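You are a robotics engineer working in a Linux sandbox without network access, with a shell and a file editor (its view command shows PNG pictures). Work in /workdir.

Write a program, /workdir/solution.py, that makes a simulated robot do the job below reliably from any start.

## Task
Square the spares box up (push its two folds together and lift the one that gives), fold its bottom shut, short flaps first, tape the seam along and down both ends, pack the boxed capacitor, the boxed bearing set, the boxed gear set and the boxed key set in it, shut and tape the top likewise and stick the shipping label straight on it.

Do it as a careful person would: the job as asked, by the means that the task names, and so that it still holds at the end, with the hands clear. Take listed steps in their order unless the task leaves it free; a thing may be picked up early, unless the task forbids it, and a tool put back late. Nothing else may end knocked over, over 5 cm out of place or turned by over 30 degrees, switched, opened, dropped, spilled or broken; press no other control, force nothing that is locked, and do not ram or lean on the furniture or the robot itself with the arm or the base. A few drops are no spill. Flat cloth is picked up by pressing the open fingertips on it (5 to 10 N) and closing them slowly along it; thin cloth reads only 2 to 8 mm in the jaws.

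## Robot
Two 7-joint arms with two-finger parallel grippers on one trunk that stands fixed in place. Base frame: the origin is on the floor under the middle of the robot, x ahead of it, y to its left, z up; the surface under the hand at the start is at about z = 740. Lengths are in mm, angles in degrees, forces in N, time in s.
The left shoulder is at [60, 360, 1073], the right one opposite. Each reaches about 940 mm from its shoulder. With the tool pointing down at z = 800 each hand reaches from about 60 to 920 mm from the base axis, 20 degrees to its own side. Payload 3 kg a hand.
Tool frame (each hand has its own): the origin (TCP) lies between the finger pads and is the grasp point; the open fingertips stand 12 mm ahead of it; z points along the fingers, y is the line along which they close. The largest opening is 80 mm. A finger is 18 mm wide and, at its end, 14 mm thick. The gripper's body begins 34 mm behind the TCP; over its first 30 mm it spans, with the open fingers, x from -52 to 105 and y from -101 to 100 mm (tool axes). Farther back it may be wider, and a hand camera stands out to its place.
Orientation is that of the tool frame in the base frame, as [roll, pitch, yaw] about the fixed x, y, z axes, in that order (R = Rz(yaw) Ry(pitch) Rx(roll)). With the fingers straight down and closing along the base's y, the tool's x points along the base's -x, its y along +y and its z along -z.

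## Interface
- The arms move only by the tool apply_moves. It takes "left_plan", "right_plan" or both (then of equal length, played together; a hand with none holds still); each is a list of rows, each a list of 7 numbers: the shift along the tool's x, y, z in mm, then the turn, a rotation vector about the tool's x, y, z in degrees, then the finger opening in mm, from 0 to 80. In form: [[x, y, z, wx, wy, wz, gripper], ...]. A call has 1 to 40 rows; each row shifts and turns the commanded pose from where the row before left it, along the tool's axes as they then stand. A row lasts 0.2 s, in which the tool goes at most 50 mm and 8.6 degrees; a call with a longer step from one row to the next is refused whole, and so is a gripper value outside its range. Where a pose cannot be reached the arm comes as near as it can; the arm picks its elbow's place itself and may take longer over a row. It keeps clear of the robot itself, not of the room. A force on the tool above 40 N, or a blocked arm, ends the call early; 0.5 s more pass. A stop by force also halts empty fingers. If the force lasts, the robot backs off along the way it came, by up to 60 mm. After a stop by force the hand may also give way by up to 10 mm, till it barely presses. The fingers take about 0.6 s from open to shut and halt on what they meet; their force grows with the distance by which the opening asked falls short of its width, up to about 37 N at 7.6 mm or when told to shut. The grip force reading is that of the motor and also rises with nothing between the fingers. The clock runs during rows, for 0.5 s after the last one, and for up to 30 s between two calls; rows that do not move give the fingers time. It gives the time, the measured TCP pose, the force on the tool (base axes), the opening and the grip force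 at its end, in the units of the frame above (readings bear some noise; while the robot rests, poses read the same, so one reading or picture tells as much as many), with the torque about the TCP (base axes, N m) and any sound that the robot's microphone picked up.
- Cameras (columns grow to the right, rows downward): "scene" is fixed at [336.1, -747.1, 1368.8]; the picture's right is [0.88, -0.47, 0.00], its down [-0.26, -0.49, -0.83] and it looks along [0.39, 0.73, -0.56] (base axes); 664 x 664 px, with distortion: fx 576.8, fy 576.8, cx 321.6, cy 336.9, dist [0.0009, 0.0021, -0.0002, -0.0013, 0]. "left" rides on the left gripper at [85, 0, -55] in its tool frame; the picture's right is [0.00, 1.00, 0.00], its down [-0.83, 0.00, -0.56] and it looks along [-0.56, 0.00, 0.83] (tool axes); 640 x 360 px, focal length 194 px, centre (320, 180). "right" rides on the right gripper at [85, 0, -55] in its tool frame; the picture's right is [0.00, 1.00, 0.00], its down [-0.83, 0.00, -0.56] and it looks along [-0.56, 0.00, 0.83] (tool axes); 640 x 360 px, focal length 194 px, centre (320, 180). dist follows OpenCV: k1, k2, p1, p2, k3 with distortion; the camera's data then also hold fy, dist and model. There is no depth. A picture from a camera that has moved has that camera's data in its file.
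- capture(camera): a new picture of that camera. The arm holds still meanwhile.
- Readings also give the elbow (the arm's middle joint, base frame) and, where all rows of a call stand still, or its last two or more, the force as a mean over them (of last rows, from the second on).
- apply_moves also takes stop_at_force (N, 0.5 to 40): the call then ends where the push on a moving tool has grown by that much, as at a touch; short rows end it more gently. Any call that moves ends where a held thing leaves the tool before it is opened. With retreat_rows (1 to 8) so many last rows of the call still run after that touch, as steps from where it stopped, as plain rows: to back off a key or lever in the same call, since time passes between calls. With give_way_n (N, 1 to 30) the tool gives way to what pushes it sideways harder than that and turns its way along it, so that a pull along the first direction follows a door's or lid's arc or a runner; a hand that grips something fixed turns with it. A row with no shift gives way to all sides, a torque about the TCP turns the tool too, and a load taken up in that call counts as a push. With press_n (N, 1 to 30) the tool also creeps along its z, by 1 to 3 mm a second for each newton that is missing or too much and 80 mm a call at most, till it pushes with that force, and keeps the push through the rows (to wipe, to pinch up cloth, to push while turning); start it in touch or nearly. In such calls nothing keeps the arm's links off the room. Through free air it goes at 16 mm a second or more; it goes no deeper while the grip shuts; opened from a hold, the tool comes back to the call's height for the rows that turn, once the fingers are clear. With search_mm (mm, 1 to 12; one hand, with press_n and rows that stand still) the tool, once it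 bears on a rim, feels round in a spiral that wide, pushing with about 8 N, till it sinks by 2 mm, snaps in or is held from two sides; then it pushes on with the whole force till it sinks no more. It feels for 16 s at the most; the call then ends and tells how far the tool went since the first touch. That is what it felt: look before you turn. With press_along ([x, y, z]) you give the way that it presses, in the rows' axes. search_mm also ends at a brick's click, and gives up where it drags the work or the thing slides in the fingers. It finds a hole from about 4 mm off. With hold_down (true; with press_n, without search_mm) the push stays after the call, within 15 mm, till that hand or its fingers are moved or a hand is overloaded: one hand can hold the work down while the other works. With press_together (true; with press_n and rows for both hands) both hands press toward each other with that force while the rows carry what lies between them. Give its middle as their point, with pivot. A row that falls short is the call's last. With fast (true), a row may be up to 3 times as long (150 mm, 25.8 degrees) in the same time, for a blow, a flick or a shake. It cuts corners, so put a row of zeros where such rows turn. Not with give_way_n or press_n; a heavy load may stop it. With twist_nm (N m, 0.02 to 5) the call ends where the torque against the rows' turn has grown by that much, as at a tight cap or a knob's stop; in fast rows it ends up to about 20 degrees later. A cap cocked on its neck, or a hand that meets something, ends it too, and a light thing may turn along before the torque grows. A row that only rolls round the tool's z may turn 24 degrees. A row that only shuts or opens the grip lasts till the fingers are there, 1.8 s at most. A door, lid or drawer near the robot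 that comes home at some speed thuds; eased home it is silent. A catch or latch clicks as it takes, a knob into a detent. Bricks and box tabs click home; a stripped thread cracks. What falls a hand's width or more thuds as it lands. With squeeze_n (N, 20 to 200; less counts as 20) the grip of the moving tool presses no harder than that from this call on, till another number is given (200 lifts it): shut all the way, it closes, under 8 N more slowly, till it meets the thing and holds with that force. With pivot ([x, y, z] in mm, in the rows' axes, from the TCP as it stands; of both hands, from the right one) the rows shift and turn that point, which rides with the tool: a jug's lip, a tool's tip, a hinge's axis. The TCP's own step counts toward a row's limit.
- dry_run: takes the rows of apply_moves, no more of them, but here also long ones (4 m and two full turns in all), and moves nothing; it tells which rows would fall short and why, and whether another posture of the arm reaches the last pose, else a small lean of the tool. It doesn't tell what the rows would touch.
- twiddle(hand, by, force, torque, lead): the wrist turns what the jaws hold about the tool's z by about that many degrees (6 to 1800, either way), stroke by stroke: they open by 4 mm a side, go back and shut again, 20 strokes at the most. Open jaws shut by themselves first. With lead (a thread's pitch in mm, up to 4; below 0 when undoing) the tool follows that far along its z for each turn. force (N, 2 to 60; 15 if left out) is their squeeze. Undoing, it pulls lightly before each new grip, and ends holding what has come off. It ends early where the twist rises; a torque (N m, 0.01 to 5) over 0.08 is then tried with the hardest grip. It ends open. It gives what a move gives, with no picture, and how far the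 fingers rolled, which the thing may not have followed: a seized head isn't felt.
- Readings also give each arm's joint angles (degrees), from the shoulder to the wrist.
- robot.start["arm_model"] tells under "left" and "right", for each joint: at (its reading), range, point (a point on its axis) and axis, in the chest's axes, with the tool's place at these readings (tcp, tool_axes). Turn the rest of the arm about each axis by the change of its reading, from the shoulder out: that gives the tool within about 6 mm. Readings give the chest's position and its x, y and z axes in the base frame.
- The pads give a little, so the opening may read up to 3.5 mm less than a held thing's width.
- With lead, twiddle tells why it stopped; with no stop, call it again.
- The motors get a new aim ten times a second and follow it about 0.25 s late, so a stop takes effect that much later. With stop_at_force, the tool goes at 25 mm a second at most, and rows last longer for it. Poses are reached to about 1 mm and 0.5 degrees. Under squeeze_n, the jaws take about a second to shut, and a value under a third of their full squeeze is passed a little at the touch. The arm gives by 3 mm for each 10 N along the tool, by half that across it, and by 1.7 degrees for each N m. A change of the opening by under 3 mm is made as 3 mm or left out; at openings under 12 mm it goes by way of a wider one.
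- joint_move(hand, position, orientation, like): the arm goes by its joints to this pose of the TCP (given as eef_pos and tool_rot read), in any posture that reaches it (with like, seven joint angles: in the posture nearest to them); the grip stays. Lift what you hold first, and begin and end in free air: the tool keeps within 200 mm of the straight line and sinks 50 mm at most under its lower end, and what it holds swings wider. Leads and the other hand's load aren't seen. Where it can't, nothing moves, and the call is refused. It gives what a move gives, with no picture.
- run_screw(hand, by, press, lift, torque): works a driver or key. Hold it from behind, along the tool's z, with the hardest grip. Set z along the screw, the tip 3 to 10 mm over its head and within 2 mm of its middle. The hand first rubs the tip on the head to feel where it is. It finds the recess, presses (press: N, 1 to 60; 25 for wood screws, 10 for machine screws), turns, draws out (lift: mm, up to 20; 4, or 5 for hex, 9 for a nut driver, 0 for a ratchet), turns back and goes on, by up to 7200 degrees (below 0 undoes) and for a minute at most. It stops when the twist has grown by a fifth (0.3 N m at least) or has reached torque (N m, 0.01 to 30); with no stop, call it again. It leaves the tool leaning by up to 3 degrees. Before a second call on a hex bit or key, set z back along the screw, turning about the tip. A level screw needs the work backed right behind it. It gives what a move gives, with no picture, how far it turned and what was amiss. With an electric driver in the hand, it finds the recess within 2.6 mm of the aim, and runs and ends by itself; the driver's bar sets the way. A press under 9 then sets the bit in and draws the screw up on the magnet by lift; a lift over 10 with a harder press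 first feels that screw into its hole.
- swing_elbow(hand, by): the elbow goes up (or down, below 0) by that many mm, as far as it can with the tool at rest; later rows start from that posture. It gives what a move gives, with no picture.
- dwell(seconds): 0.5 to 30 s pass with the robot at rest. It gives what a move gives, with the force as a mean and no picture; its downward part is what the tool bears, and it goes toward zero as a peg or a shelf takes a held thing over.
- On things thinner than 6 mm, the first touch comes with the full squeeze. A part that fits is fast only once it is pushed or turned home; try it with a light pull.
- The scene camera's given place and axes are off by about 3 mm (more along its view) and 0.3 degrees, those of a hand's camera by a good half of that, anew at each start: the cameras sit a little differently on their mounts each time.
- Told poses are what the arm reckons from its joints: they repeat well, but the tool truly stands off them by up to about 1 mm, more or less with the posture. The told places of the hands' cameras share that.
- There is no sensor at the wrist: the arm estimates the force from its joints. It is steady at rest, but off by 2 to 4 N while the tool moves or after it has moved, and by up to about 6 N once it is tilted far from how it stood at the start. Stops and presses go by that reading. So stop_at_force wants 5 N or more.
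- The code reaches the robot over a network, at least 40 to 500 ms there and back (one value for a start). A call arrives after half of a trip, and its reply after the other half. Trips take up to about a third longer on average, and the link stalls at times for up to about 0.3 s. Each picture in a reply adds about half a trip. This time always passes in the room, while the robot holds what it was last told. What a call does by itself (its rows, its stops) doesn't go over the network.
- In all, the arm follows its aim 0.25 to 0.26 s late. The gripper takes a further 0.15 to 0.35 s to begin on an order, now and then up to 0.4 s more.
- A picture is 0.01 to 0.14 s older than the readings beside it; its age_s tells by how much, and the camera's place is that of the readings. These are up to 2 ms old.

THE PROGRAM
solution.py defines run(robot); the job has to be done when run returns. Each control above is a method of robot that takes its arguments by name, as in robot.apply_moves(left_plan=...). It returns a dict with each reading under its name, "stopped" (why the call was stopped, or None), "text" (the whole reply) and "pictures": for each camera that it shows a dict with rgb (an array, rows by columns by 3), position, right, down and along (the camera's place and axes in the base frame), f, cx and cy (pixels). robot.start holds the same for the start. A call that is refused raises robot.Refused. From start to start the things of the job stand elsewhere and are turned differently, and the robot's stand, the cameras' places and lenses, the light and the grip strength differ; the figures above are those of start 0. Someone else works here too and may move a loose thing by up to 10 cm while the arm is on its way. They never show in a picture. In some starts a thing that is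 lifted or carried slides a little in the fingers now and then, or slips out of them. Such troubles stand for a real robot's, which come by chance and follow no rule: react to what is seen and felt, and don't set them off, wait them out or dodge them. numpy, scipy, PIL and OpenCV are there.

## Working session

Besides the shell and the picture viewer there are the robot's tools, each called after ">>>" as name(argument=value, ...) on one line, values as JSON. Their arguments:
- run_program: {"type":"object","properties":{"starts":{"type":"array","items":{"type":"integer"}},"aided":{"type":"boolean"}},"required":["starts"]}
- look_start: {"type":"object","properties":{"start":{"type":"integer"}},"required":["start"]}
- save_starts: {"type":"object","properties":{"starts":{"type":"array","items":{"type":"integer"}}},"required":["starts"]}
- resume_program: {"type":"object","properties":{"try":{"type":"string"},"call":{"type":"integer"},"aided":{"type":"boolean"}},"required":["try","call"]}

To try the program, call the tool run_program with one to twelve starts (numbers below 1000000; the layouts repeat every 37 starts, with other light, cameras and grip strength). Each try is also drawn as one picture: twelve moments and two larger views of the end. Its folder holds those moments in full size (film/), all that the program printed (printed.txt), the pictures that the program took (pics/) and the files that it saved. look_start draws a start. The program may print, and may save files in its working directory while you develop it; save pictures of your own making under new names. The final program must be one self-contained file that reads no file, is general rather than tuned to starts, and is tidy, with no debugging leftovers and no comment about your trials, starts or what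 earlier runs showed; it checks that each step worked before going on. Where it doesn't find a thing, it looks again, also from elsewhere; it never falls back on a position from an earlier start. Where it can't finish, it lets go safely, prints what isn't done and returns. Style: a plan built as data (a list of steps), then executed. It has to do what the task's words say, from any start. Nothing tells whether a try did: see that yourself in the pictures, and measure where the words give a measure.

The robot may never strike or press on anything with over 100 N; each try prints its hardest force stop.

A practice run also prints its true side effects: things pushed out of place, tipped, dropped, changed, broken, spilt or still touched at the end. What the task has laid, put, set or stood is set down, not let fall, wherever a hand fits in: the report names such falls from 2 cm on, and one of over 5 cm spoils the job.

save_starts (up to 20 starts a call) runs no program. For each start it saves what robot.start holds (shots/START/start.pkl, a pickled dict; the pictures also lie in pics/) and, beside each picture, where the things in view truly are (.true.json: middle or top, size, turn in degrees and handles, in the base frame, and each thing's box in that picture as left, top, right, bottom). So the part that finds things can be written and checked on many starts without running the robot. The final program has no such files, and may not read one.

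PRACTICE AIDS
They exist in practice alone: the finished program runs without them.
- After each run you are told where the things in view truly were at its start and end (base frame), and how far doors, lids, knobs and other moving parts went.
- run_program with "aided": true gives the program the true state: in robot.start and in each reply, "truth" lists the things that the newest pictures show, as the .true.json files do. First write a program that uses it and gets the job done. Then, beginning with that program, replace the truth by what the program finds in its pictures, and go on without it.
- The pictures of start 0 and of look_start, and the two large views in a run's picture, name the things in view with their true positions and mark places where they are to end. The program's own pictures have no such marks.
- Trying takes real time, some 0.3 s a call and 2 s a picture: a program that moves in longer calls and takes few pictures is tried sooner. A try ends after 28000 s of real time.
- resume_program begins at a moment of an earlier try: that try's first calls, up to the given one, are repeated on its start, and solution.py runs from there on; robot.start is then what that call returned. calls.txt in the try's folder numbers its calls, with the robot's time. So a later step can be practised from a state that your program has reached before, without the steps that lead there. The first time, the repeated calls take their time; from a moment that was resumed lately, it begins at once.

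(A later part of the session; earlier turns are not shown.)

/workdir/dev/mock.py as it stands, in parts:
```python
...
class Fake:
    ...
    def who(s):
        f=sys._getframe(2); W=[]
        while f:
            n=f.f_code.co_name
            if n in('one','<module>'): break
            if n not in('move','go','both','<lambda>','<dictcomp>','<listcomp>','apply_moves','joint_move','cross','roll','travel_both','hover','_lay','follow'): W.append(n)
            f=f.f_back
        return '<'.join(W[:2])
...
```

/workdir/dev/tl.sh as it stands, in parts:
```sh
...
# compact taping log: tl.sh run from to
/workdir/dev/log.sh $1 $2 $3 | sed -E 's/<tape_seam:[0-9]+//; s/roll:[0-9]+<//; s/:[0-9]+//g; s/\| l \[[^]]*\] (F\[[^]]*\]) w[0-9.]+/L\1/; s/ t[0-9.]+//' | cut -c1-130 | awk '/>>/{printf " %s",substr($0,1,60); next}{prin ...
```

```bash
cd /workdir && cat runs/083_start55/steps.txt; grep -v "fit \|heard: rip" runs/083_start55/log.txt | grep -v "capture" | sed -E 's/apply_moves //; s/\| l [^|]*//; s/ +/ /g; s/roll:[0-9]+<//; s/<outcome:[0-9]+//; s/<tape_seam:[0-9]+//' | cut -c1-170 | sed -n 26,150p
```

```text
8@86 tape the botto t536 
9@256 put the tape g t550 
10@263 turn it over t581 
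114 t254.7 lay:1653<seam:1707 | r [ 749.1 -234.4 1095.5] F[ 3. 1.3 -4.9] w22.0
115 t256.1 lay:1653<seam:1707 | r [ 749. -234.3 1095.2] F[ 3.5 1.1 -0.8] w22.0
116 t258.1 lay:1653<seam:1707 | r [ 727. -233.8 1094.7] F[3.4 1.9 0.2] w22.0
117 t260.4 lay:1653<seam:1707 | r [ 701.9 -233.5 1094.6] F[ 3. 1.4 -1.2] w22.0
118 t265.4 seam:1708 | r [ 701.9 -233.5 1094.4] F[ 2. 1.5 -1.1] w22.0
119 t267.5 seam:1709 | r [ 701.6 -233.7 1094.5] F[ 2.9 1.2 -1.2] w22.0
120 t269.3 lay:1653<seam:1711 | r [ 686.3 -233.6 1099.2] F[ 3. 1.6 -0.6] w22.0
121 t270.7 lay:1653<seam:1711 | r [ 686.3 -233.5 1099.1] F[ 2.8 1.5 -0.4] w22.0
122 t272.2 lay:1653<seam:1711 | r [ 686.3 -233.5 1099.1] F[ 3.1 1.5 -0.5] w22.0
123 t273.6 lay:1653<seam:1711 | r [ 686.2 -233.5 1099.1] F[3.3 1.4 1.3] w22.0
124 t275.0 lay:1653<seam:1711 | r [ 686.2 -233.4 1099. ] F[3.4 1.4 3.4] w22.0
125 t276.5 lay:1653<seam:1711 | r [ 686.2 -233.4 1099. ] F[3.4 1.4 3.5] w22.0
126 t277.9 lay:1653<seam:1711 | r [ 686.2 -233.4 1099. ] F[3.4 1.4 3.5] w22.0
127 t280.6 lay:1653<seam:1711 | r [ 648.7 -233.2 1103.8] F[2.3 1.5 6.8] w22.0
128 t283.2 lay:1653<seam:1711 | r [ 611.9 -233. 1106.5] F[3.8 1.1 5.3] w22.0
129 t285.9 lay:1653<seam:1711 | r [ 575.1 -232.3 1106.5] F[3.3 0.5 2.5] w22.0
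130 t288.5 lay:1653<seam:1711 | r [ 537.6 -232.1 1104.7] F[ 2.2 -0.6 3. ] w22.0
131 t291.1 lay:1653<seam:1711 | r [ 500.3 -231.1 1099.9] F[3.3 0.6 2.6] w22.0
132 t293.8 lay:1653<seam:1711 | r [ 463.8 -231. 1093. ] F[2.5 1.6 0.4] w22.2
133 t295.2 lay:1653<seam:1711 | r [ 463.2 -230.8 1092.5] F[1. 1.4 4.2] w22.2
134 t297.8 lay:1653<seam:1711 | r [ 427.8 -230.2 1082.7] F[ 2.8 0.7 -1.1] w22.6
135 t300.1 lay:1653<seam:1711 | r [ 402.5 -229.8 1077.4] F[ 2.4 0.5 -1.2] w22.8
136 t301.5 lay:1653<seam:1711 | r [ 401.7 -230. 1076.1] F[0.4 0.5 2. ] w23.0
137 t303.8 near_end:1714 | r [ 369.7 -228.8 1079.7] F[ 2.5 0.8 -9. ] w22.2
138 t305.8 hover:1639<near_end:1716 | r [ 369.1 -228.7 1054. ] F[ 1.6 1.5 -9.2] w22.2
139 t307.4 lay:1653<near_end:1717 | r [ 381.5 -228.7 1054.4] F[ 0.4 1. -10.3] w22.2
140 t308.9 lay:1653<near_end:1717 | r [ 385. -228.7 1054. ] F[-0.9 0.9 -8.8] w22.4
141 t310.3 lay:1653<near_end:1717 | r [ 387.9 -228.7 1053.9] F[-0.5 0.1 -8.9] w22.6
142 t311.7 lay:1653<near_end:1717 | r [ 391.2 -228.6 1054.1] F[-1.6 1.3 -9.2] w23.2
143 t313.2 lay:1653<near_end:1717 | r [ 393. -228.6 1054. ] F[-1.2 0.9 -9.8] w23.2
144 t314.6 lay:1653<near_end:1717 | r [ 394.9 -228.9 1054.5] F[-3.9 0.4 -6. ] w23.4
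 >> heard: snap
145 t316.1 lay:1653<near_end:1717 | r [ 394.9 -228.9 1054.5] F[-3.7 0.3 -6. ] w23.4
146 t317.7 lay:1653<near_end:1717 | r [ 396.6 -229.9 1049.2] F[-8.7 -0.4 8.5] w23.2
147 t319.3 lay:1653<near_end:1717 | r [ 392.4 -229.8 1045.9] F[-17.3 -1.3 31.3] w23.2
148 t320.2 lay:1653<near_end:1717 | r [ 393.3 -229.6 1045.2] F[ 0.9 1. -9. ] w23.2 STOP stopped in row 2 (right hand): the force on the tool passed its limit at 50 N (the
 >> stopped in row 2 (right hand): the force on the tool passed its limit at 50 N (the readings are from after the stop); the commanded pose is now the measured one
149 t321.9 withdraw:1729 | r [ 393.3 -231.7 1150.3] F[ 2.5 0.8 -9.2] w23.2
150 t324.1 withdraw:1730 | r [ 393.4 -231.7 1150. ] F[ 3.1 0.4 -10. ] w23.2
151 t327.2 withdraw:1731 | r [ 646.5 -534.3 1057.2] F[ 1.3 1.8 -9.1] w23.2
152 t328.4 grip:744<get_clear:2038 | r [ 647. -534.9 1056.7] F[ 1.4 2. -9.9] w23.2
153 t329.5 get_clear:2042<attempt:2063 | r [ 647.1 -534.9 1056.6] F[ 1.2 1.9 -10.1] w23.2
154 t332.9 cross:777<travel:799<carry_back:927 | r [ 536.7 -518.1 1137.2] F[ 0.9 0.2 -4. ] w23.2
155 t335.0 put_back:919<carry_back:928<get_clear:2046 | r [ 536.2 -516.5 917.6] F[ 0.1 -0.1 -2.6] w23.2
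156 t337.2 put_back:920<carry_back:928<get_clear:2046 | r [ 535.7 -515.6 792.3] F[ 0.8 0.9 -1.5] w22.2
157 t340.1 put_back:921<carry_back:928<get_clear:2046 | r [ 536.5 -515.9 768.9] F[-0.9 1.6 -0.9] w22.0 STOP stopped in row 10 (right hand): the force on the tool changed 
 >> stopped in row 10 (right hand): the force on the tool changed by as much as was asked; the commanded pose now lies on the row's line, as far along as the tool got
158 t341.5 grip:744<release:913<put_back:922 | r [ 535.9 -515.3 769. ] F[-0.9 0.4 -0.7] w52.0
159 t342.9 put_back:923<carry_back:928<get_clear:2046 | r [ 536.7 -515.9 837.9] F[ 0.6 0.9 -0.3] w52.0
160 t347.4 cross:777<travel:799<peer:818 | r [ 570.4 -356.9 1108.4] F[ 0.2 1.1 -0.2] w80.0
163 t350.4 cross:777<travel:799<park:813 | r [ 469.1 -440.4 1101.6] F[ 0.5 0.5 -0.1] w80.0
164 t354.0 cross:777<travel:799<peer:818 | r [ 469.5 -440. 1101.5] F[ 0.1 1.3 -0.5] w80.0
166 t357.8 cross:777<travel:799<peer:818 | r [ 471.5 -289.9 1149.2] F[ 0. -0.1 -0.2] w80.0
169 t361.9 cross:777<travel:799<peer:818 | r [ 440.3 -620.8 1090.9] F[ 0.1 0.1 -0.9] w80.0
172 t367.3 cross:777<travel:799<park:813 | r [ 440.4 -620.6 1091. ] F[-1.2 0.9 1.9] w80.0
173 t370.7 cross:777<travel:799<peer:818 | r [ 571.7 -359.8 1108.3] F[ 0.1 1.1 -0.3] w80.0
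176 t374.9 cross:777<travel:799<shut_flaps:1672 | r [ 468.4 -439.6 1101.3] F[ 0.4 -0.3 -0.4] w80.0
177 t376.7 shut_flaps:1673 | r [ 468.8 -439.2 1101.3] F[ 0.4 0.1 -0.3] w80.0
178 t377.9 shut_flaps:1674 | r [ 468.8 -439.2 1101.3] F[ 0.4 0.1 -0.2] w80.0
179 t379.8 shut_flaps:1675 | r [ 468.7 -439.1 1101.4] F[ 0.4 0.1 -0.3] w80.0
180 t384.0 cross:777<travel:799<peer:818 | r [ 551.3 -521.2 896.9] F[-0.6 0.8 0.3] w80.0
182 t385.8 take_gun:1474 | r [ 523.3 -513.6 823.1] F[0.5 0.1 0.5] w56.0
183 t389.1 take:905<take_gun:1475 | r [ 531.4 -515.4 768. ] F[-0.8 -0.3 0.2] w56.0
184 t390.9 grip:744<take:907<take_gun:1475 | r [ 531.8 -515.7 768.3] F[-1.3 1.4 4.9] w22.0
186 t393.9 bring_gun:1685 | r [ 533.2 -515.5 917.4] F[ 0. 0. -5.] w22.0
187 t401.0 bring_gun:1686 | r [ 789.6 -232.5 1137.4] F[ 2.3 0.6 -9.7] w22.0
189 t403.4 bring_gun:1693 | r [ 805.2 -232.3 1050.3] F[ 2.5 0.2 -8.8] w22.0
190 t405.1 hover:1639<far_end:1696 | r [ 797.7 -232.1 1034.3] F[ 1.4 2.6 -8.7] w22.0
191 t406.7 lay:1653<far_end:1697 | r [ 787.5 -232.5 1034.4] F[ 1.9 1.7 -7.9] w22.0
192 t408.1 lay:1653<far_end:1697 | r [ 783.6 -232.8 1034.6] F[ 3.9 0.8 -7.7] w22.0
193 t409.6 lay:1653<far_end:1697 | r [ 781.5 -232.8 1035.6] F[ 4.9 2.2 -9.3] w22.0
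194 t411.0 lay:1653<far_end:1697 | r [ 779.7 -232.6 1034.5] F[ 5.4 2.4 -8.2] w22.0
195 t412.5 lay:1653<far_end:1697 | r [ 778.6 -232.4 1035.1] F[ 6.5 1. -9. ] w22.0
196 t414.3 lay:1653<far_end:1697 | r [ 778.7 -232.8 1047.1] F[ 5.5 1.1 -7.9] w22.2
197 t415.8 lay:1653<far_end:1697 | r [ 777.4 -232.6 1047.3] F[ 6.3 1. -8.4] w22.2
198 t417.6 lay:1653<far_end:1697 | r [ 776.8 -233.1 1059.4] F[ 6.3 0.1 -8.2] w22.4
199 t419.5 lay:1653<far_end:1697 | r [ 776.4 -233.1 1072.2] F[ 5.7 1.5 -8.9] w22.4
200 t422.1 hover:1639<far_end:1698 | r [ 762. -232.9 1099.6] F[ 1.8 1.5 -8.1] w22.0
201 t423.8 lay:1653<seam:1707 | r [ 761.8 -232.6 1094.9] F[ 2.6 1. -0.6] w22.0
202 t425.8 lay:1653<seam:1707 | r [ 738.7 -232.4 1094.7] F[3. 2. 0.2] w22.0
203 t428.0 lay:1653<seam:1707 | r [ 713.3 -233.2 1094.7] F[2.4 0.5 0.2] w22.0
204 t433.1 seam:1708 | r [ 713.2 -233.2 1094.5] F[ 2.9 2.5 -0.8] w22.0
205 t435.1 seam:1709 | r [ 713.1 -233.4 1094.5] F[ 3.2 2.3 -2.2] w22.0
206 t437.2 lay:1653<seam:1711 | r [ 692.6 -233.1 1099.6] F[ 0. 0.4 -2.2] w22.0
207 t439.8 lay:1653<seam:1711 | r [ 654.8 -233.4 1104.5] F[ 4.2 0.7 -0.7] w22.0
208 t442.6 lay:1653<seam:1711 | r [ 616.6 -233.5 1107. ] F[2.9 0.5 0.2] w22.0
209 t445.2 lay:1653<seam:1711 | r [ 579.1 -233.2 1107.5] F[ 2. 0.7 -3.7] w22.0
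210 t446.6 lay:1653<seam:1711 | r [ 578.9 -233.3 1107.5] F[ 1.8 0.9 -0.7] w22.0
211 t449.3 lay:1653<seam:1711 | r [ 540.7 -234.3 1105.8] F[ 2.6 1.1 -4.1] w22.0
212 t450.7 lay:1653<seam:1711 | r [ 540.4 -234.2 1105.8] F[ 2.6 0.9 -1.6] w22.0
213 t453.3 lay:1653<seam:1711 | r [ 503.2 -234.5 1101.4] F[ 2.5 1.5 -2.2] w22.0
214 t456.0 lay:1653<seam:1711 | r [ 466.1 -234.2 1095.3] F[ 1.7 1.4 -2.2] w22.0
215 t458.6 lay:1653<seam:1711 | r [ 430. -234.7 1087.6] F[ 1.8 0.4 -3.6] w22.0
216 t460.1 lay:1653<seam:1711 | r [ 429.7 -234.7 1087.4] F[ 1.5 0.4 -1.9] w22.0
217 t462.3 lay:1653<seam:1711 | r [ 403.5 -235. 1083.1] F[ 0.8 0.5 -3. ] w22.0
218 t463.8 lay:1653<seam:1711 | r [ 403.1 -235.1 1082.7] F[-0.1 1.1 -0.3] w22.0
219 t466.0 near_end:1714 | r [ 371.9 -235.5 1089.6] F[ 1.8 2.1 -8.2] w22.0
220 t468.0 hover:1639<near_end:1716 | r [ 371.4 -234.7 1063.9] F[ 2. 0.4 -9.4] w22.0
221 t469.7 lay:1653<near_end:1717 | r [ 383. -234.7 1063.4] F[-0.6 1.4 -9.6] w22.0
222 t471.1 lay:1653<near_end:1717 | r [ 385.8 -234.8 1063.5] F[-1. 2.1 -9.5] w22.4
223 t472.6 lay:1653<near_end:1717 | r [ 387.9 -234.6 1064. ] F[ -1.4 1.9 -10.3] w22.6
224 t474.0 lay:1653<near_end:1717 | r [ 389.4 -234.8 1064. ] F[-0.7 2.9 -9.9] w22.8
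225 t475.4 lay:1653<near_end:1717 | r [ 392.3 -234.6 1063.7] F[-2.1 1.7 -8.8] w23.2
226 t476.9 lay:1653<near_end:1717 | r [ 393.7 -234.9 1063.5] F[-1.8 1.8 -8.1] w23.2
227 t478.3 lay:1653<near_end:1717 | r [ 395.1 -235. 1063.7] F[-2. 2. -7.5] w23.6
228 t480.0 lay:1653<near_end:1717 | r [ 396.2 -235. 1053.7] F[-3. 0.7 -5.3] w23.6
 >> heard: snap
229 t481.4 lay:1653<near_end:1717 | r [ 397.1 -235.4 1053.9] F[-3.7 0.9 -5.1] w23.6
230 t482.8 lay:1653<near_end:1717 | r [ 397.8 -235.3 1054.4] F[-3.6 1.1 -3.7] w23.8
231 t484.3 lay:1653<near_end:1717 | r [ 399.9 -235. 1055.2] F[-6.1 0.6 -1.8] w23.8
232 t485.9 lay:1653<near_end:1717 | r [ 399.3 -235.9 1048.1] F[-11.1 0.6 11. ] w23.2
233 t487.5 lay:1653<near_end:1717 | r [ 395. -235.7 1042.3] F[-14. -0.5 24.1] w23.2
234 t489.0 cut:1721 | r [ 381.8 -235.1 1031.8] F[ 2.5 1.8 -8.6] w22.0
235 t490.1 cut:1723 | r [ 357. -235.6 1037.5] F[ 2.7 1.7 -9.6] w22.0
 >> right hand out of reach, approached as far as the arm can: row 2 (row 2: joint 4 at its end (1 is at the shoulder); short by 7.0 mm and 1.0 degrees)
236 t491.8 withdraw:1729 | r [ 356.5 -234.9 1147.5] F[ 2.1 0.5 -7.8] w22.0
237 t494.0 withdraw:1730 | r [ 356.9 -235.1 1147.2] F[ 2.3 0.6 -8.7] w22.0
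238 t497.3 withdraw:1731 | r [ 656.9 -532.7 1061. ] F[ 2.8 2.6 -9.8] w22.0
239 t498.5 grip:744<get_clear:2038 | r [ 657. -532.6 1060.9] F[ 3. 2.3 -10.3] w22.0
240 t499.5 get_clear:2042<attempt:2063 | r [ 657.2 -532.6 1060.8] F[ 2.9 2.4 -10.5] w22.0
241 t503.0 cross:777<travel:799<carry_back:927 | r [ 531.5 -515.9 1141.2] F[ 0.6 0.9 -3.9] w22.0
242 t505.0 put_back:919<carry_back:928<get_clear:2046 | r [ 532.1 -516.2 917.3] F[ 0. -0.3 -4. ] w22.0
243 t507.1 put_back:920<carry_back:928<get_clear:2046 | r [ 532.6 -516.3 792.4] F[-0.8 -0.7 -1.9] w22.0
244 t509.6 put_back:921<carry_back:928<get_clear:2046 | r [ 532.8 -516.5 770.3] F[ 0.4 0.4 -2.3] w22.0 STOP stopped in row 10 (right hand): the force on the tool changed 
 >> stopped in row 10 (right hand): the force on the tool changed by as much as was asked; the commanded pose now lies on the row's line, as far along as the tool got
```

View /workdir/runs/083_start55/film.png

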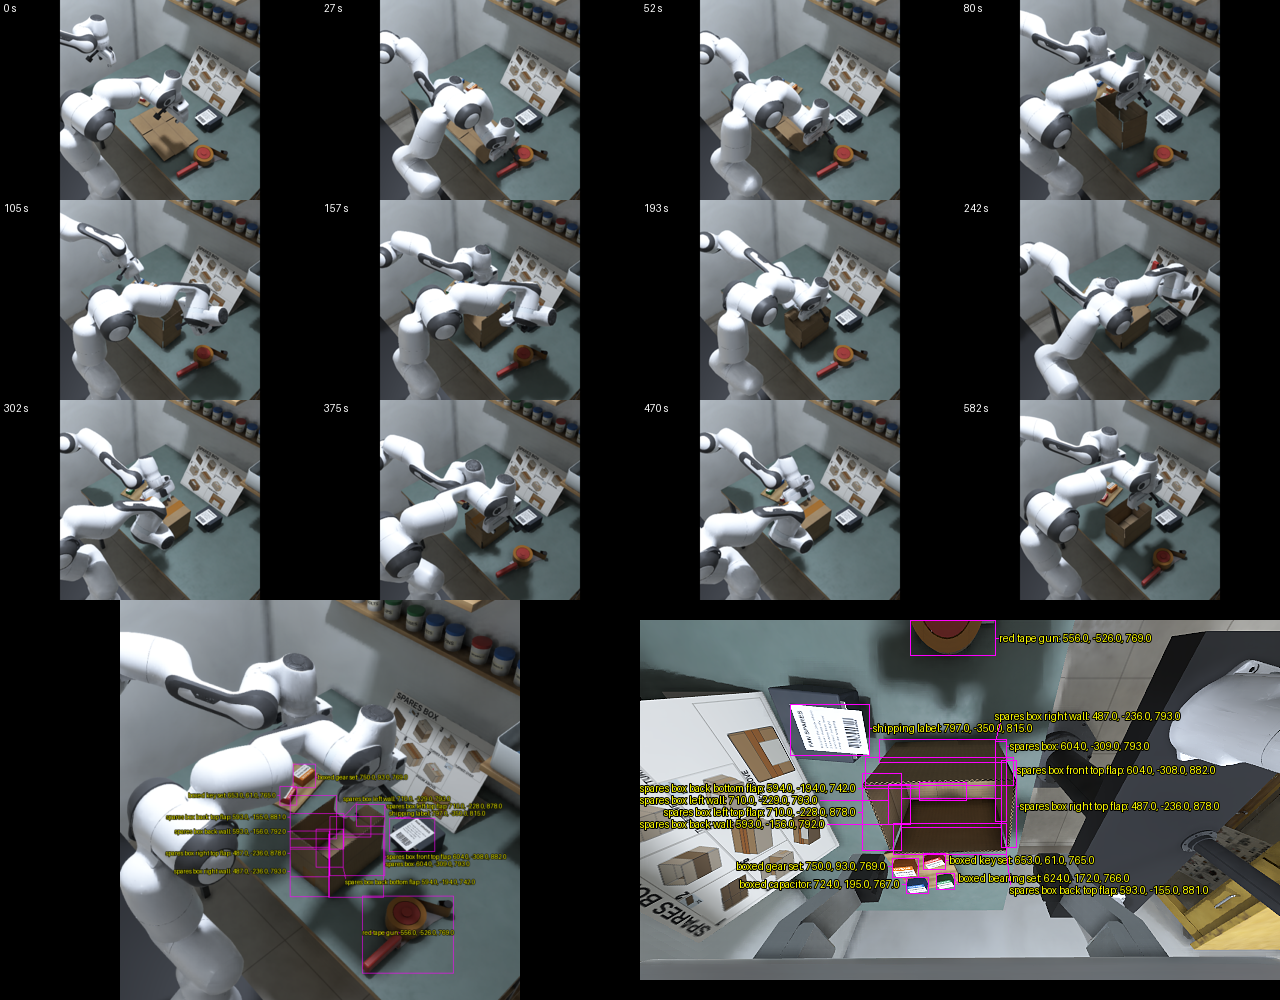

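```bash
cd /workdir; cat /tmp/mock_a.txt | tail -50; echo ------; cat /tmp/mock_b.txt | tail -50; wc -l src/*.py; ls runs | tail -5
```

```text
board 1 l:open_box n1 0@21
body 2 l:swing<travel n2 60@23 83@3
clear 12 grip n3 -8@14 1@14 12@33
feeder 10 r:turn_over n1 3@13
gun 1 r:open_box hand n3 0@13 3@18 5@34
gun 10 r:turn_over hand n1 8@18
joint 8 r:near_end<tape_seam q4 n1 4@18
shelf 8 r:bring_gun<tape_seam n1 -4@13
stretch 12 l:take<take_part n1 5@14
stretch 24 l:lay_label<stick_label n1 5@31
------
board 1 l:open_box n1 0@21
body 2 l:swing<travel n2 60@23 83@3
body 8 r:near_end<tape_seam n2 48@5 59@9
clear 12 grip n3 -8@14 1@14 12@33
elbow 8 r:cut<tape_seam n2 -85@9 -81@5
feeder 10 r:turn_over n1 3@13
gun 1 r:open_box hand n3 0@13 3@18 5@34
gun 10 r:turn_over hand n1 8@18
joint 8 r:cut<tape_seam q4 n2 0@18 3@21
joint 8 r:near_end<tape_seam q4 n6 1@13 3@2 3@14 3@33 4@34 5@1
joint 8 r:near_end<tape_seam q5 n12 0@0 0@3 0@4 0@6 0@8 0@15
joint 8 r:seam<tape_seam q5 n2 0@5 0@9
joint 21 r:near_end<tape_seam q4 n10 0@14 1@18 2@2 2@33 2@35 3@27
joint 21 r:near_end<tape_seam q5 n13 0@1 0@8 0@9 0@13 0@15 0@17
joint 21 r:seam<tape_seam q5 n2 0@5 0@7
miss 8 r:cut<tape_seam n1 -49@18
miss 8 r:near_end<tape_seam n12 -176@5 -174@9 -132@8 -82@15 -79@0 -70@25
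miss 21 r:near_end<tape_seam n10 -141@5 -66@15 -54@23 -52@9 -47@8 -45@17
miss 21 r:withdraw<tape_seam n1 -246@7
shelf 8 r:bring_gun<tape_seam n2 -4@13 7@21
stretch 8 r:bring_gun<tape_seam n1 6@2
stretch 12 l:take<take_part n1 5@14
stretch 24 l:lay_label<stick_label n1 5@31
  205 src/10_head.py
  119 src/20_shapes.py
  227 src/30_vision.py
  270 src/40_arms.py
  308 src/50_scene.py
  257 src/60_box.py
   68 src/70_flaps.py
  314 src/75_tape.py
  132 src/80_pack.py
   92 src/85_label.py
   84 src/90_plan.py
 2076 total
082_start88
082_start91
082_start92
082_start95
083_start55
```

```bash
cd /workdir; cat src/75_tape.py
```

```text
# ---------------------------------------------------------------------------- taping

def gun_grip(gun, lift=0.0, ahead=0.0, opening=None):
    return gun.at(GUN_GRIP[0] + ahead, GUN_GRIP[1], GUN_MID - 2 + lift), tool(-Z, -gun.u), opening


def resting_place(bench, gun):
    """Where the gun goes after use: where it lay, or just beside that if the hand needs the room for the label."""
    feeder = bench.places[FEEDER.name]
    along, across, _ = feeder.local(gun.at(*GUN_HUB))
    shift = np.clip(across + 95, 0, bench.gun_leeway) * (along > -280)
    bench.gun_leeway -= shift
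    return Frame(*(gun.at() - shift * feeder.v)[:2], gun.yaw)


def take_gun(bench):
    """Grip the handle right behind the roll, where the gun's weight twists it least."""
    gun = bench.see(GUN, "right", lambda gun: [gun_grip(gun, 130, 20, 80), gun_grip(gun)])
    bench.gun_home = bench.gun_home or resting_place(bench, gun)
    bench.arms.go("right", gun_grip(gun, 55, -8, 56), step=25)
    bench.take("right", GUN.name, [gun_grip(gun, 0, -8), gun_grip(gun, 0, 1)],
               Load(HANDLE_WIDTH, gun_grip(bench.gun_home)), 200)


def handle_pixels(arms):
    """How wide the held gun's handle looks; it grows as the handle rises toward the camera."""
    red = arms.look("right").red()[170] > 0.5
    return max(1, sum(np.minimum.accumulate(half).sum() for half in (red[320:], red[319::-1])))


def match_gun(views, near):
    """Place, tumble and quality of the gun that fits some views best, near a point."""
    starts = [Frame(*near[:2], yaw) for yaw in (0, 90, 180, 270)]
    evidence = [(view, view.red()) for view in views]
    place, quality = best(fit(evidence, GUN_RED, start, (130, 130), 45, 9) for start in starts)
    if quality > 0.55:
        return refine(evidence, lambda: GUN_RED, place)[0].moved(*GUN_HUB), ON_ITS_SIDE, quality
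    evidence, found = [(view, view.gun()) for view in views], []
    tumbles = [Tumble(roll, pitch, 3) for roll, pitch in product((0, 90, 180, -90), (-10, 15, 45))]
    guesses = [(tumble, *fit(evidence, tumble.shape, start.moved(60), (110, 110), 45, 14))
               for tumble, start in product(tumbles, starts)]
    for tumble, place, _ in sorted(guesses, key=lambda guess: -guess[-1])[:6]:
        place, angles, quality = refine(evidence, lambda *angles: Tumble(*angles).shape, place, astuple(tumble), 7)
        tumble = Tumble(*angles)
        found.append((place, tumble, quality * fit(evidence, tumble.shape, place, (0, 0), 0, 2)[1]))
    return best(found)


def find_fallen_gun(bench):
    """Search the table for the gun's red, and look at that from the two sides on which the box hides least of it."""
    def reds(view):
        return [blob for blob in blobs(view, view.red(), 50, 900)
                if -30 < blob[0] - bench.edge < 700 and -680 < blob[1] < 200 and not bench.box.holds(blob, 200, 130)]

    def hindrance(view, blob):
        sight = np.linspace(blob, view.points(view.pixels(blob), bench.mid + REACH_OF_FLAPS), 10)
        return sum(bench.box.holds(point, 260, 190) for point in sight)

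    for x, y in LOOKOUTS:
        lookout = bench.views_from(x, y, 410)["right"]
        for blob in reds(lookout)[:1]:
            views = bench.views_of(Frame(*blob[:2], 0), 350)[::-1] + [lookout]
            views = sorted(views, key=partial(hindrance, blob=blob))[:2]
            place, tumble, quality = match_gun(views, (reds(views[0]) + [blob])[0])
            if quality > 0.2:
                bench.arms.park("left")
                return place, tumble
    raise Trouble("the tape gun is not to be seen")


def roll_holds(bench, place, tumble):
    """Ways to get hold of the fallen gun's roll, with their costs: shut fingers on its top, or open ones astride it."""
    roll, face = place.place(tumble.place(np.vstack(GUN_ROLL))), turn(Z, place.yaw) @ tumble.axes[:, 2]
    away, inward = unit(place.at() - bench.box.at()), unit((SHOULDER["right"] - place.at()) * (1, 1, 0))
    top = roll[roll[:, 2] > roll[:, 2].max() - 4]
    middle, rim = top.mean(axis=0), top[np.argmax(top @ inward)]
    holds = [(tips_at(middle, leaning(away, 15), away, 0), 0)]
    holds += [(tips_at((middle + 2 * rim) / 3, leaning(inward, lean), -inward, 0), 3) for lean in (25, 35, 45, 55)]
    if abs(face[2]) < 0.4:
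        near = unit(np.cross(face, Z) * (np.cross(face, Z) @ inward))
        holds += [(backed(tips_at(roll.mean(axis=0), leaning(near, lean), -near), 30, 80), lean - 45) for lean in (0, 15)]
    return holds


def drag_gun(bench, place, tumble):
    """Draw the fallen gun toward easy reach, off the box and the feeder. If the box bars the way, it goes aside first."""
    def comfort(spot):
        return (min(spot.distance(bench.box), 330) + min(spot.distance(bench.places[FEEDER.name]), 200)
                - 2 * max(span("right", spot.at(up=50), -Z) - 560, 0) - 0.3 * spot.distance(bench.gun_home))

    arms, (hold, clearance) = bench.arms, bench.easiest("right", roll_holds(bench, place, tumble))
    if clearance < 0 and shove_box(bench, bench.spot_aside(place.at())):
        return
    if clearance < -15:
        raise Trouble("the way to the tape gun is barred")
    way = max((replace(place, yaw=yaw).moved(130) for yaw in range(0, 360, 15)), key=comfort).at() - place.at()
    astride = hold[2] > 0
    arms.travel({"right": reachable("right", shifted(hold, 50 * Z, hold[2]))})
    with suppress(Refusal):
        arms.go("right", shifted(hold, 25 * Z), shifted(hold, 0 if astride else -20 * Z), step=4, stop_at_force=10)
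    if astride:
        arms.grip(["right"], 0, squeeze_n=200)
    start = shifted(arms.aim["right"], (5 if astride else -4) * Z)
    arms.go("right", shifted(start, 0.03 * way), shifted(start, way), step=8)
    arms.grip(["right"], hold[2])
    arms.go("right", shifted(start, way + 50 * Z), step=15)


def right_gun(bench, place, tumble):
    """Take the fallen gun by its handle and set it down at its place, a quarter turn nearer to its proper side."""
    nose, left, up = (turn(Z, place.yaw) @ tumble.axes).T
    along = -42 if up[2] > 0.8 else -62
    handle = place.place(tumble.place((along, GUN_GRIP[1], GUN_MID)))
    inward, options = unit((SHOULDER["right"] - handle) * (1, 1, 0)), []
    for lean in (0, 15, 30):
        fingers = leaning(inward, lean)
        axes = tool(fingers - nose * (fingers @ nose), -nose)
        options.append((raised((handle, axes, None), 16 + 42 * abs(axes[2, 1])), lean / 3))
    grip, clearance = bench.easiest("right", options)
    if clearance < -5 or span("right", grip[0], grip[1][:, 2]) > FAR + 15:
        return drag_gun(bench, place, tumble)
    quarter = round(np.degrees(np.arctan2(-grip[1][:, 2] @ left, -grip[1][:, 2] @ np.cross(nose, left))) / 90) % 4
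    tilt, height = ((0, GUN_MID), (-38, 52), (78, 94), (38, 80))[quarter]
    home = bench.gun_home
    lay = home.at(along, GUN_GRIP[1], height), turn(home.u, tilt) @ tool(-Z, -home.u), None
    bench.arms.travel({"right": backed(grip, 70, (HANDLE_WIDTH, HANDLE_HEIGHT)[quarter % 2] + 32)})
    bench.take("right", GUN.name, [grip], Load((HANDLE_WIDTH + HANDLE_HEIGHT) / 2, lay, 15), 200)
    bench.arms.go("right", reachable("right", shifted(grip, 120 * Z)), step=15)
    bench.carry_back("right")


def return_gun(bench):
    """If the gun has left the hand on its way, fetch it and lay it on its side again."""
    for _ in range(8):
        if not bench.gun_home:
            return
        place, tumble = find_fallen_gun(bench)
        gun = place.moved(-GUN_HUB[0], -GUN_HUB[1]).facing(bench.gun_home.yaw, 360)
        if tumble == ON_ITS_SIDE and gun.distance(bench.gun_home) < 30 and abs(gun.yaw - bench.gun_home.yaw) < 15:
            bench.places[GUN.name], bench.gun_home = gun, None
        else:
            right_gun(bench, place, tumble)
    if bench.gun_home:
        raise Trouble("the tape gun does not come to lie on its side")


def is_gun_back(bench):
    return bench.gun_home is None


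class Strip:
    """One strip of tape: up the far end, along the seam and down the near end of the box.

    The right hand leads the gun's roller a little into the card, and the arm's give makes the pressure.
    The left hand holds the long flaps shut. A weak grip holds the gun flatter at the near end, where the push
    would else twist it out of the jaws, as far as the wrist has room before the shoulder.
    """

    END, TOP = HALF_LONG + CARD + ROLLER, LONG_HINGE + CARD + ROLLER
    STEEP = 100
    LEVER = np.array([GUN_GRIP[0] - GUN_ROLLER[0], GUN_ROLLER[1] - GUN_GRIP[1], 0.0])

    def __init__(self, bench):
        self.arms, self.box, self.mid = bench.arms, bench.box.facing(0), bench.mid
        self.aside = self.box.at(60, -300, CLEAR), tool(self.box.v, -self.box.u), None
        self.shallow, self.flat = 36, 36 - 16 * bench.weakness
        self.lead, self.droop = np.zeros(3), 0.0
        self.unloaded, self.started = None, False

    def roller(self, along, up, pitch):
        axes = tool(self.box.v, Z * sin(pitch) - self.box.u * cos(pitch))
        return self.box.at(along, 0, self.mid + up) + self.lead - axes @ self.LEVER, axes @ turn(Y, -self.droop), None

    def roll(self, *places, **options):
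        """Lead the roller through places. At the end of its reach the arm may fall a little short."""
        path = [self.roller(*place) for place in places]
        try:
            self.arms.go("right", *path, **options)
        except Refusal:
            if pieces(self.arms.pose("right"), path[-1], 9, 4) > 1:
                raise

    def hover(self, *places):
        """Move free of the card, and note what the arm feels there."""
        self.roll(*places, step=6, rest=2)
        self.unloaded = self.arms.force("right")

    def lay(self, places, normal, push, give):
        """Roll through places, leading the roller so deep that it pushes with a force (give is in mm per N).

        Where the handle begins to prise the jaws apart, the roller pushes as hard as the grip allows.
        Tape is heard to come off the roll at every second place at least; where it is not, the push is raised.
        """
        arms, felt, silent = self.arms, 0.0, 1
        for place in places:
            silent += 1
            for _ in range(7 if felt < push / 2 else 2 if silent < 2 else 4):
                width = arms.width("right")
                self.roll(place, step=6, rest=3)
                if arms.heard("rip"):
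                    self.started, silent = True, 0
                felt, prised = (arms.force("right") - self.unloaded) @ normal, arms.width("right") > width + 0.25
                firm = prised or felt > 0.78 * push
                push += 0.8 * (silent > 1 and firm and not prised)
                self.lead -= normal * np.clip((push - felt) * give, -4, 4)
                if firm and silent < 2:
                    break
            if (felt < 1.5 and not prised) or abs(self.lead @ normal) > 28:
                raise Trouble("the roller does not bear on the box")

    def astride(self, up, across=0.0, opening=None):
        return tips_at(self.box.at(-60, across, self.mid + LID + up), leaning(-self.box.u, 10), -self.box.u, opening)

    def beside(self, up, along=20.0, across=57.0):
        return tips_at(self.box.at(along, across, self.mid + LID + up), leaning(self.box.v, 33), self.box.v, 70)

    def shut_flaps(self):
        self.arms.travel({"left": self.astride(110, opening=78), "right": parked("right")})
        self.arms.go("left", self.astride(28), step=15)
        self.arms.go("left", self.astride(14, opening=60), step=5)
        self.arms.go("left", self.astride(-3), step=3)

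    def is_cramped(self, pitch):
        position, axes, _ = self.roller(-self.END - 12, 45, pitch)
        return span("right", position, axes[:, 2]) < 182

    def bring_gun(self):
        """Take the gun to the far end, and make up for what its nose has sunk in the jaws by then."""
        arms = self.arms
        level = handle_pixels(arms)
        arms.go("right", shifted(arms.aim["right"], 150 * Z), step=15)
        arms.go("right", self.aside, self.roller(150, 105, self.STEEP - 8), spin=6, step=30)
        self.droop = CAMERA_ELEVATION * (1 - level / handle_pixels(arms))
        if abs(self.droop) > 24:
            raise Trouble("the tape gun has turned in the hand")
        while self.flat < 56 and self.is_cramped(self.flat):
            self.flat += 2
        self.shallow = max(self.shallow, self.flat)
        self.roll((150, 105, self.STEEP - 8), (143, 25, self.STEEP), spin=6, step=30)

    def far_end(self):
        self.hover((self.END + 10, 9, self.STEEP))
        self.lay([(self.END, up, self.STEEP) for up in steps(9, 46, 13)], self.box.u, 5.3, 1.0)
        self.hover((self.END + 4, 56, self.STEEP), (self.END + 4, self.TOP + 7, self.STEEP),
                   (HALF_LONG + 3, self.TOP + 7, self.STEEP))
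        if not self.started:
            raise Trouble("the tape does not take")

    def seam(self):
        def places(*alongs):
            return [(along, self.TOP, np.interp(along, [-95, 60], [self.shallow, self.STEEP])) for along in alongs]

        self.lay(places(HALF_LONG + 3, 90, 65), Z, 8, 0.35)
        self.arms.go("left", self.astride(30), self.astride(40, 120), self.beside(40, 0, 100), self.beside(15), step=25)
        self.arms.go("left", self.beside(-3), step=4, rest=2)
        self.lead = Z * self.lead[2]
        self.lay(places(*steps(45, -106, 20)), Z, 7, 0.4)

    def near_end(self):
        self.roll((-106, self.TOP + 8, self.shallow), (-self.END - 12, self.TOP + 8, self.shallow), step=6)
        self.lead += 4 * Z
        self.hover((-self.END - 12, self.TOP, self.flat), (-self.END - 12, 45, self.flat))
        self.lay([(-self.END, up, self.flat) for up in steps(45, 13, 12)], -self.box.u, 5.3, 1.0)

    def cut(self):
        """Draw the gun away and tip it, so that the tape parts on its blade."""
        self.roll((-self.END - 12, 13, self.flat), step=5)
        self.lead *= 0
        self.roll((-150, 25, 45), (-155, 70, 48), step=20)

    def withdraw(self):
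        arms = self.arms
        position, axes, _ = arms.aim["right"]
        low = self.mid + 140 - self.box.local(position + axes @ self.LEVER)[2]
        arms.go("right", shifted(arms.aim["right"], max(0, low) * Z), step=25)
        arms.go("left", shifted(arms.aim["left"], 45 * Z), self.beside(120, 0, 200), step=30)
        arms.go("right", self.aside, spin=6, step=35)


def tape_seam(bench):
    if bench.gun_home:
        return_gun(bench)
        bench.see_box()
    shove_box(bench, bench.station)
    strip = Strip(bench)
    strip.shut_flaps()
    take_gun(bench)
    try:
        for stage in (strip.bring_gun, strip.far_end, strip.seam, strip.near_end, strip.cut):
            stage()
    finally:
        strip.withdraw()
    bench.put_back("right")
    bench.places[GUN.name], bench.gun_home = bench.gun_home, None


def is_taped(bench):
    """Tape shows on both sides of the seam, all along it and well down both ends."""
    arms, lid = bench.arms, bench.mid + LID
    bench.see_box(short=(90,), right=(55, 90), left=(55, 90))
    box = bench.box.facing(0)
    for hand, other in (HANDS, HANDS[::-1]):
        end = -SIDE[hand] * (HALF_LONG + CARD)
        arms.park(other)
        view, = arms.peer({hand: (box.at(1.3 * end, SIDE[hand] * 15, lid + 115), tool(-Z, end * box.u), 80)})
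        line = [(along, lid) for along in steps(0, 0.95 * end, 10)] + [(end, lid - down) for down in steps(10, 40, 5)]
        warmth = view.read(view.warmth, box.place([
            [(along, across, up) for across in (-10, 10, -48, 48)] for along, up in line]))
        if not np.nanmin(warmth[:, :2].mean(axis=1)) > np.nanmedian(warmth[:, 2:]) + 0.22:
            return False
    arms.park(hand)
    return True
```

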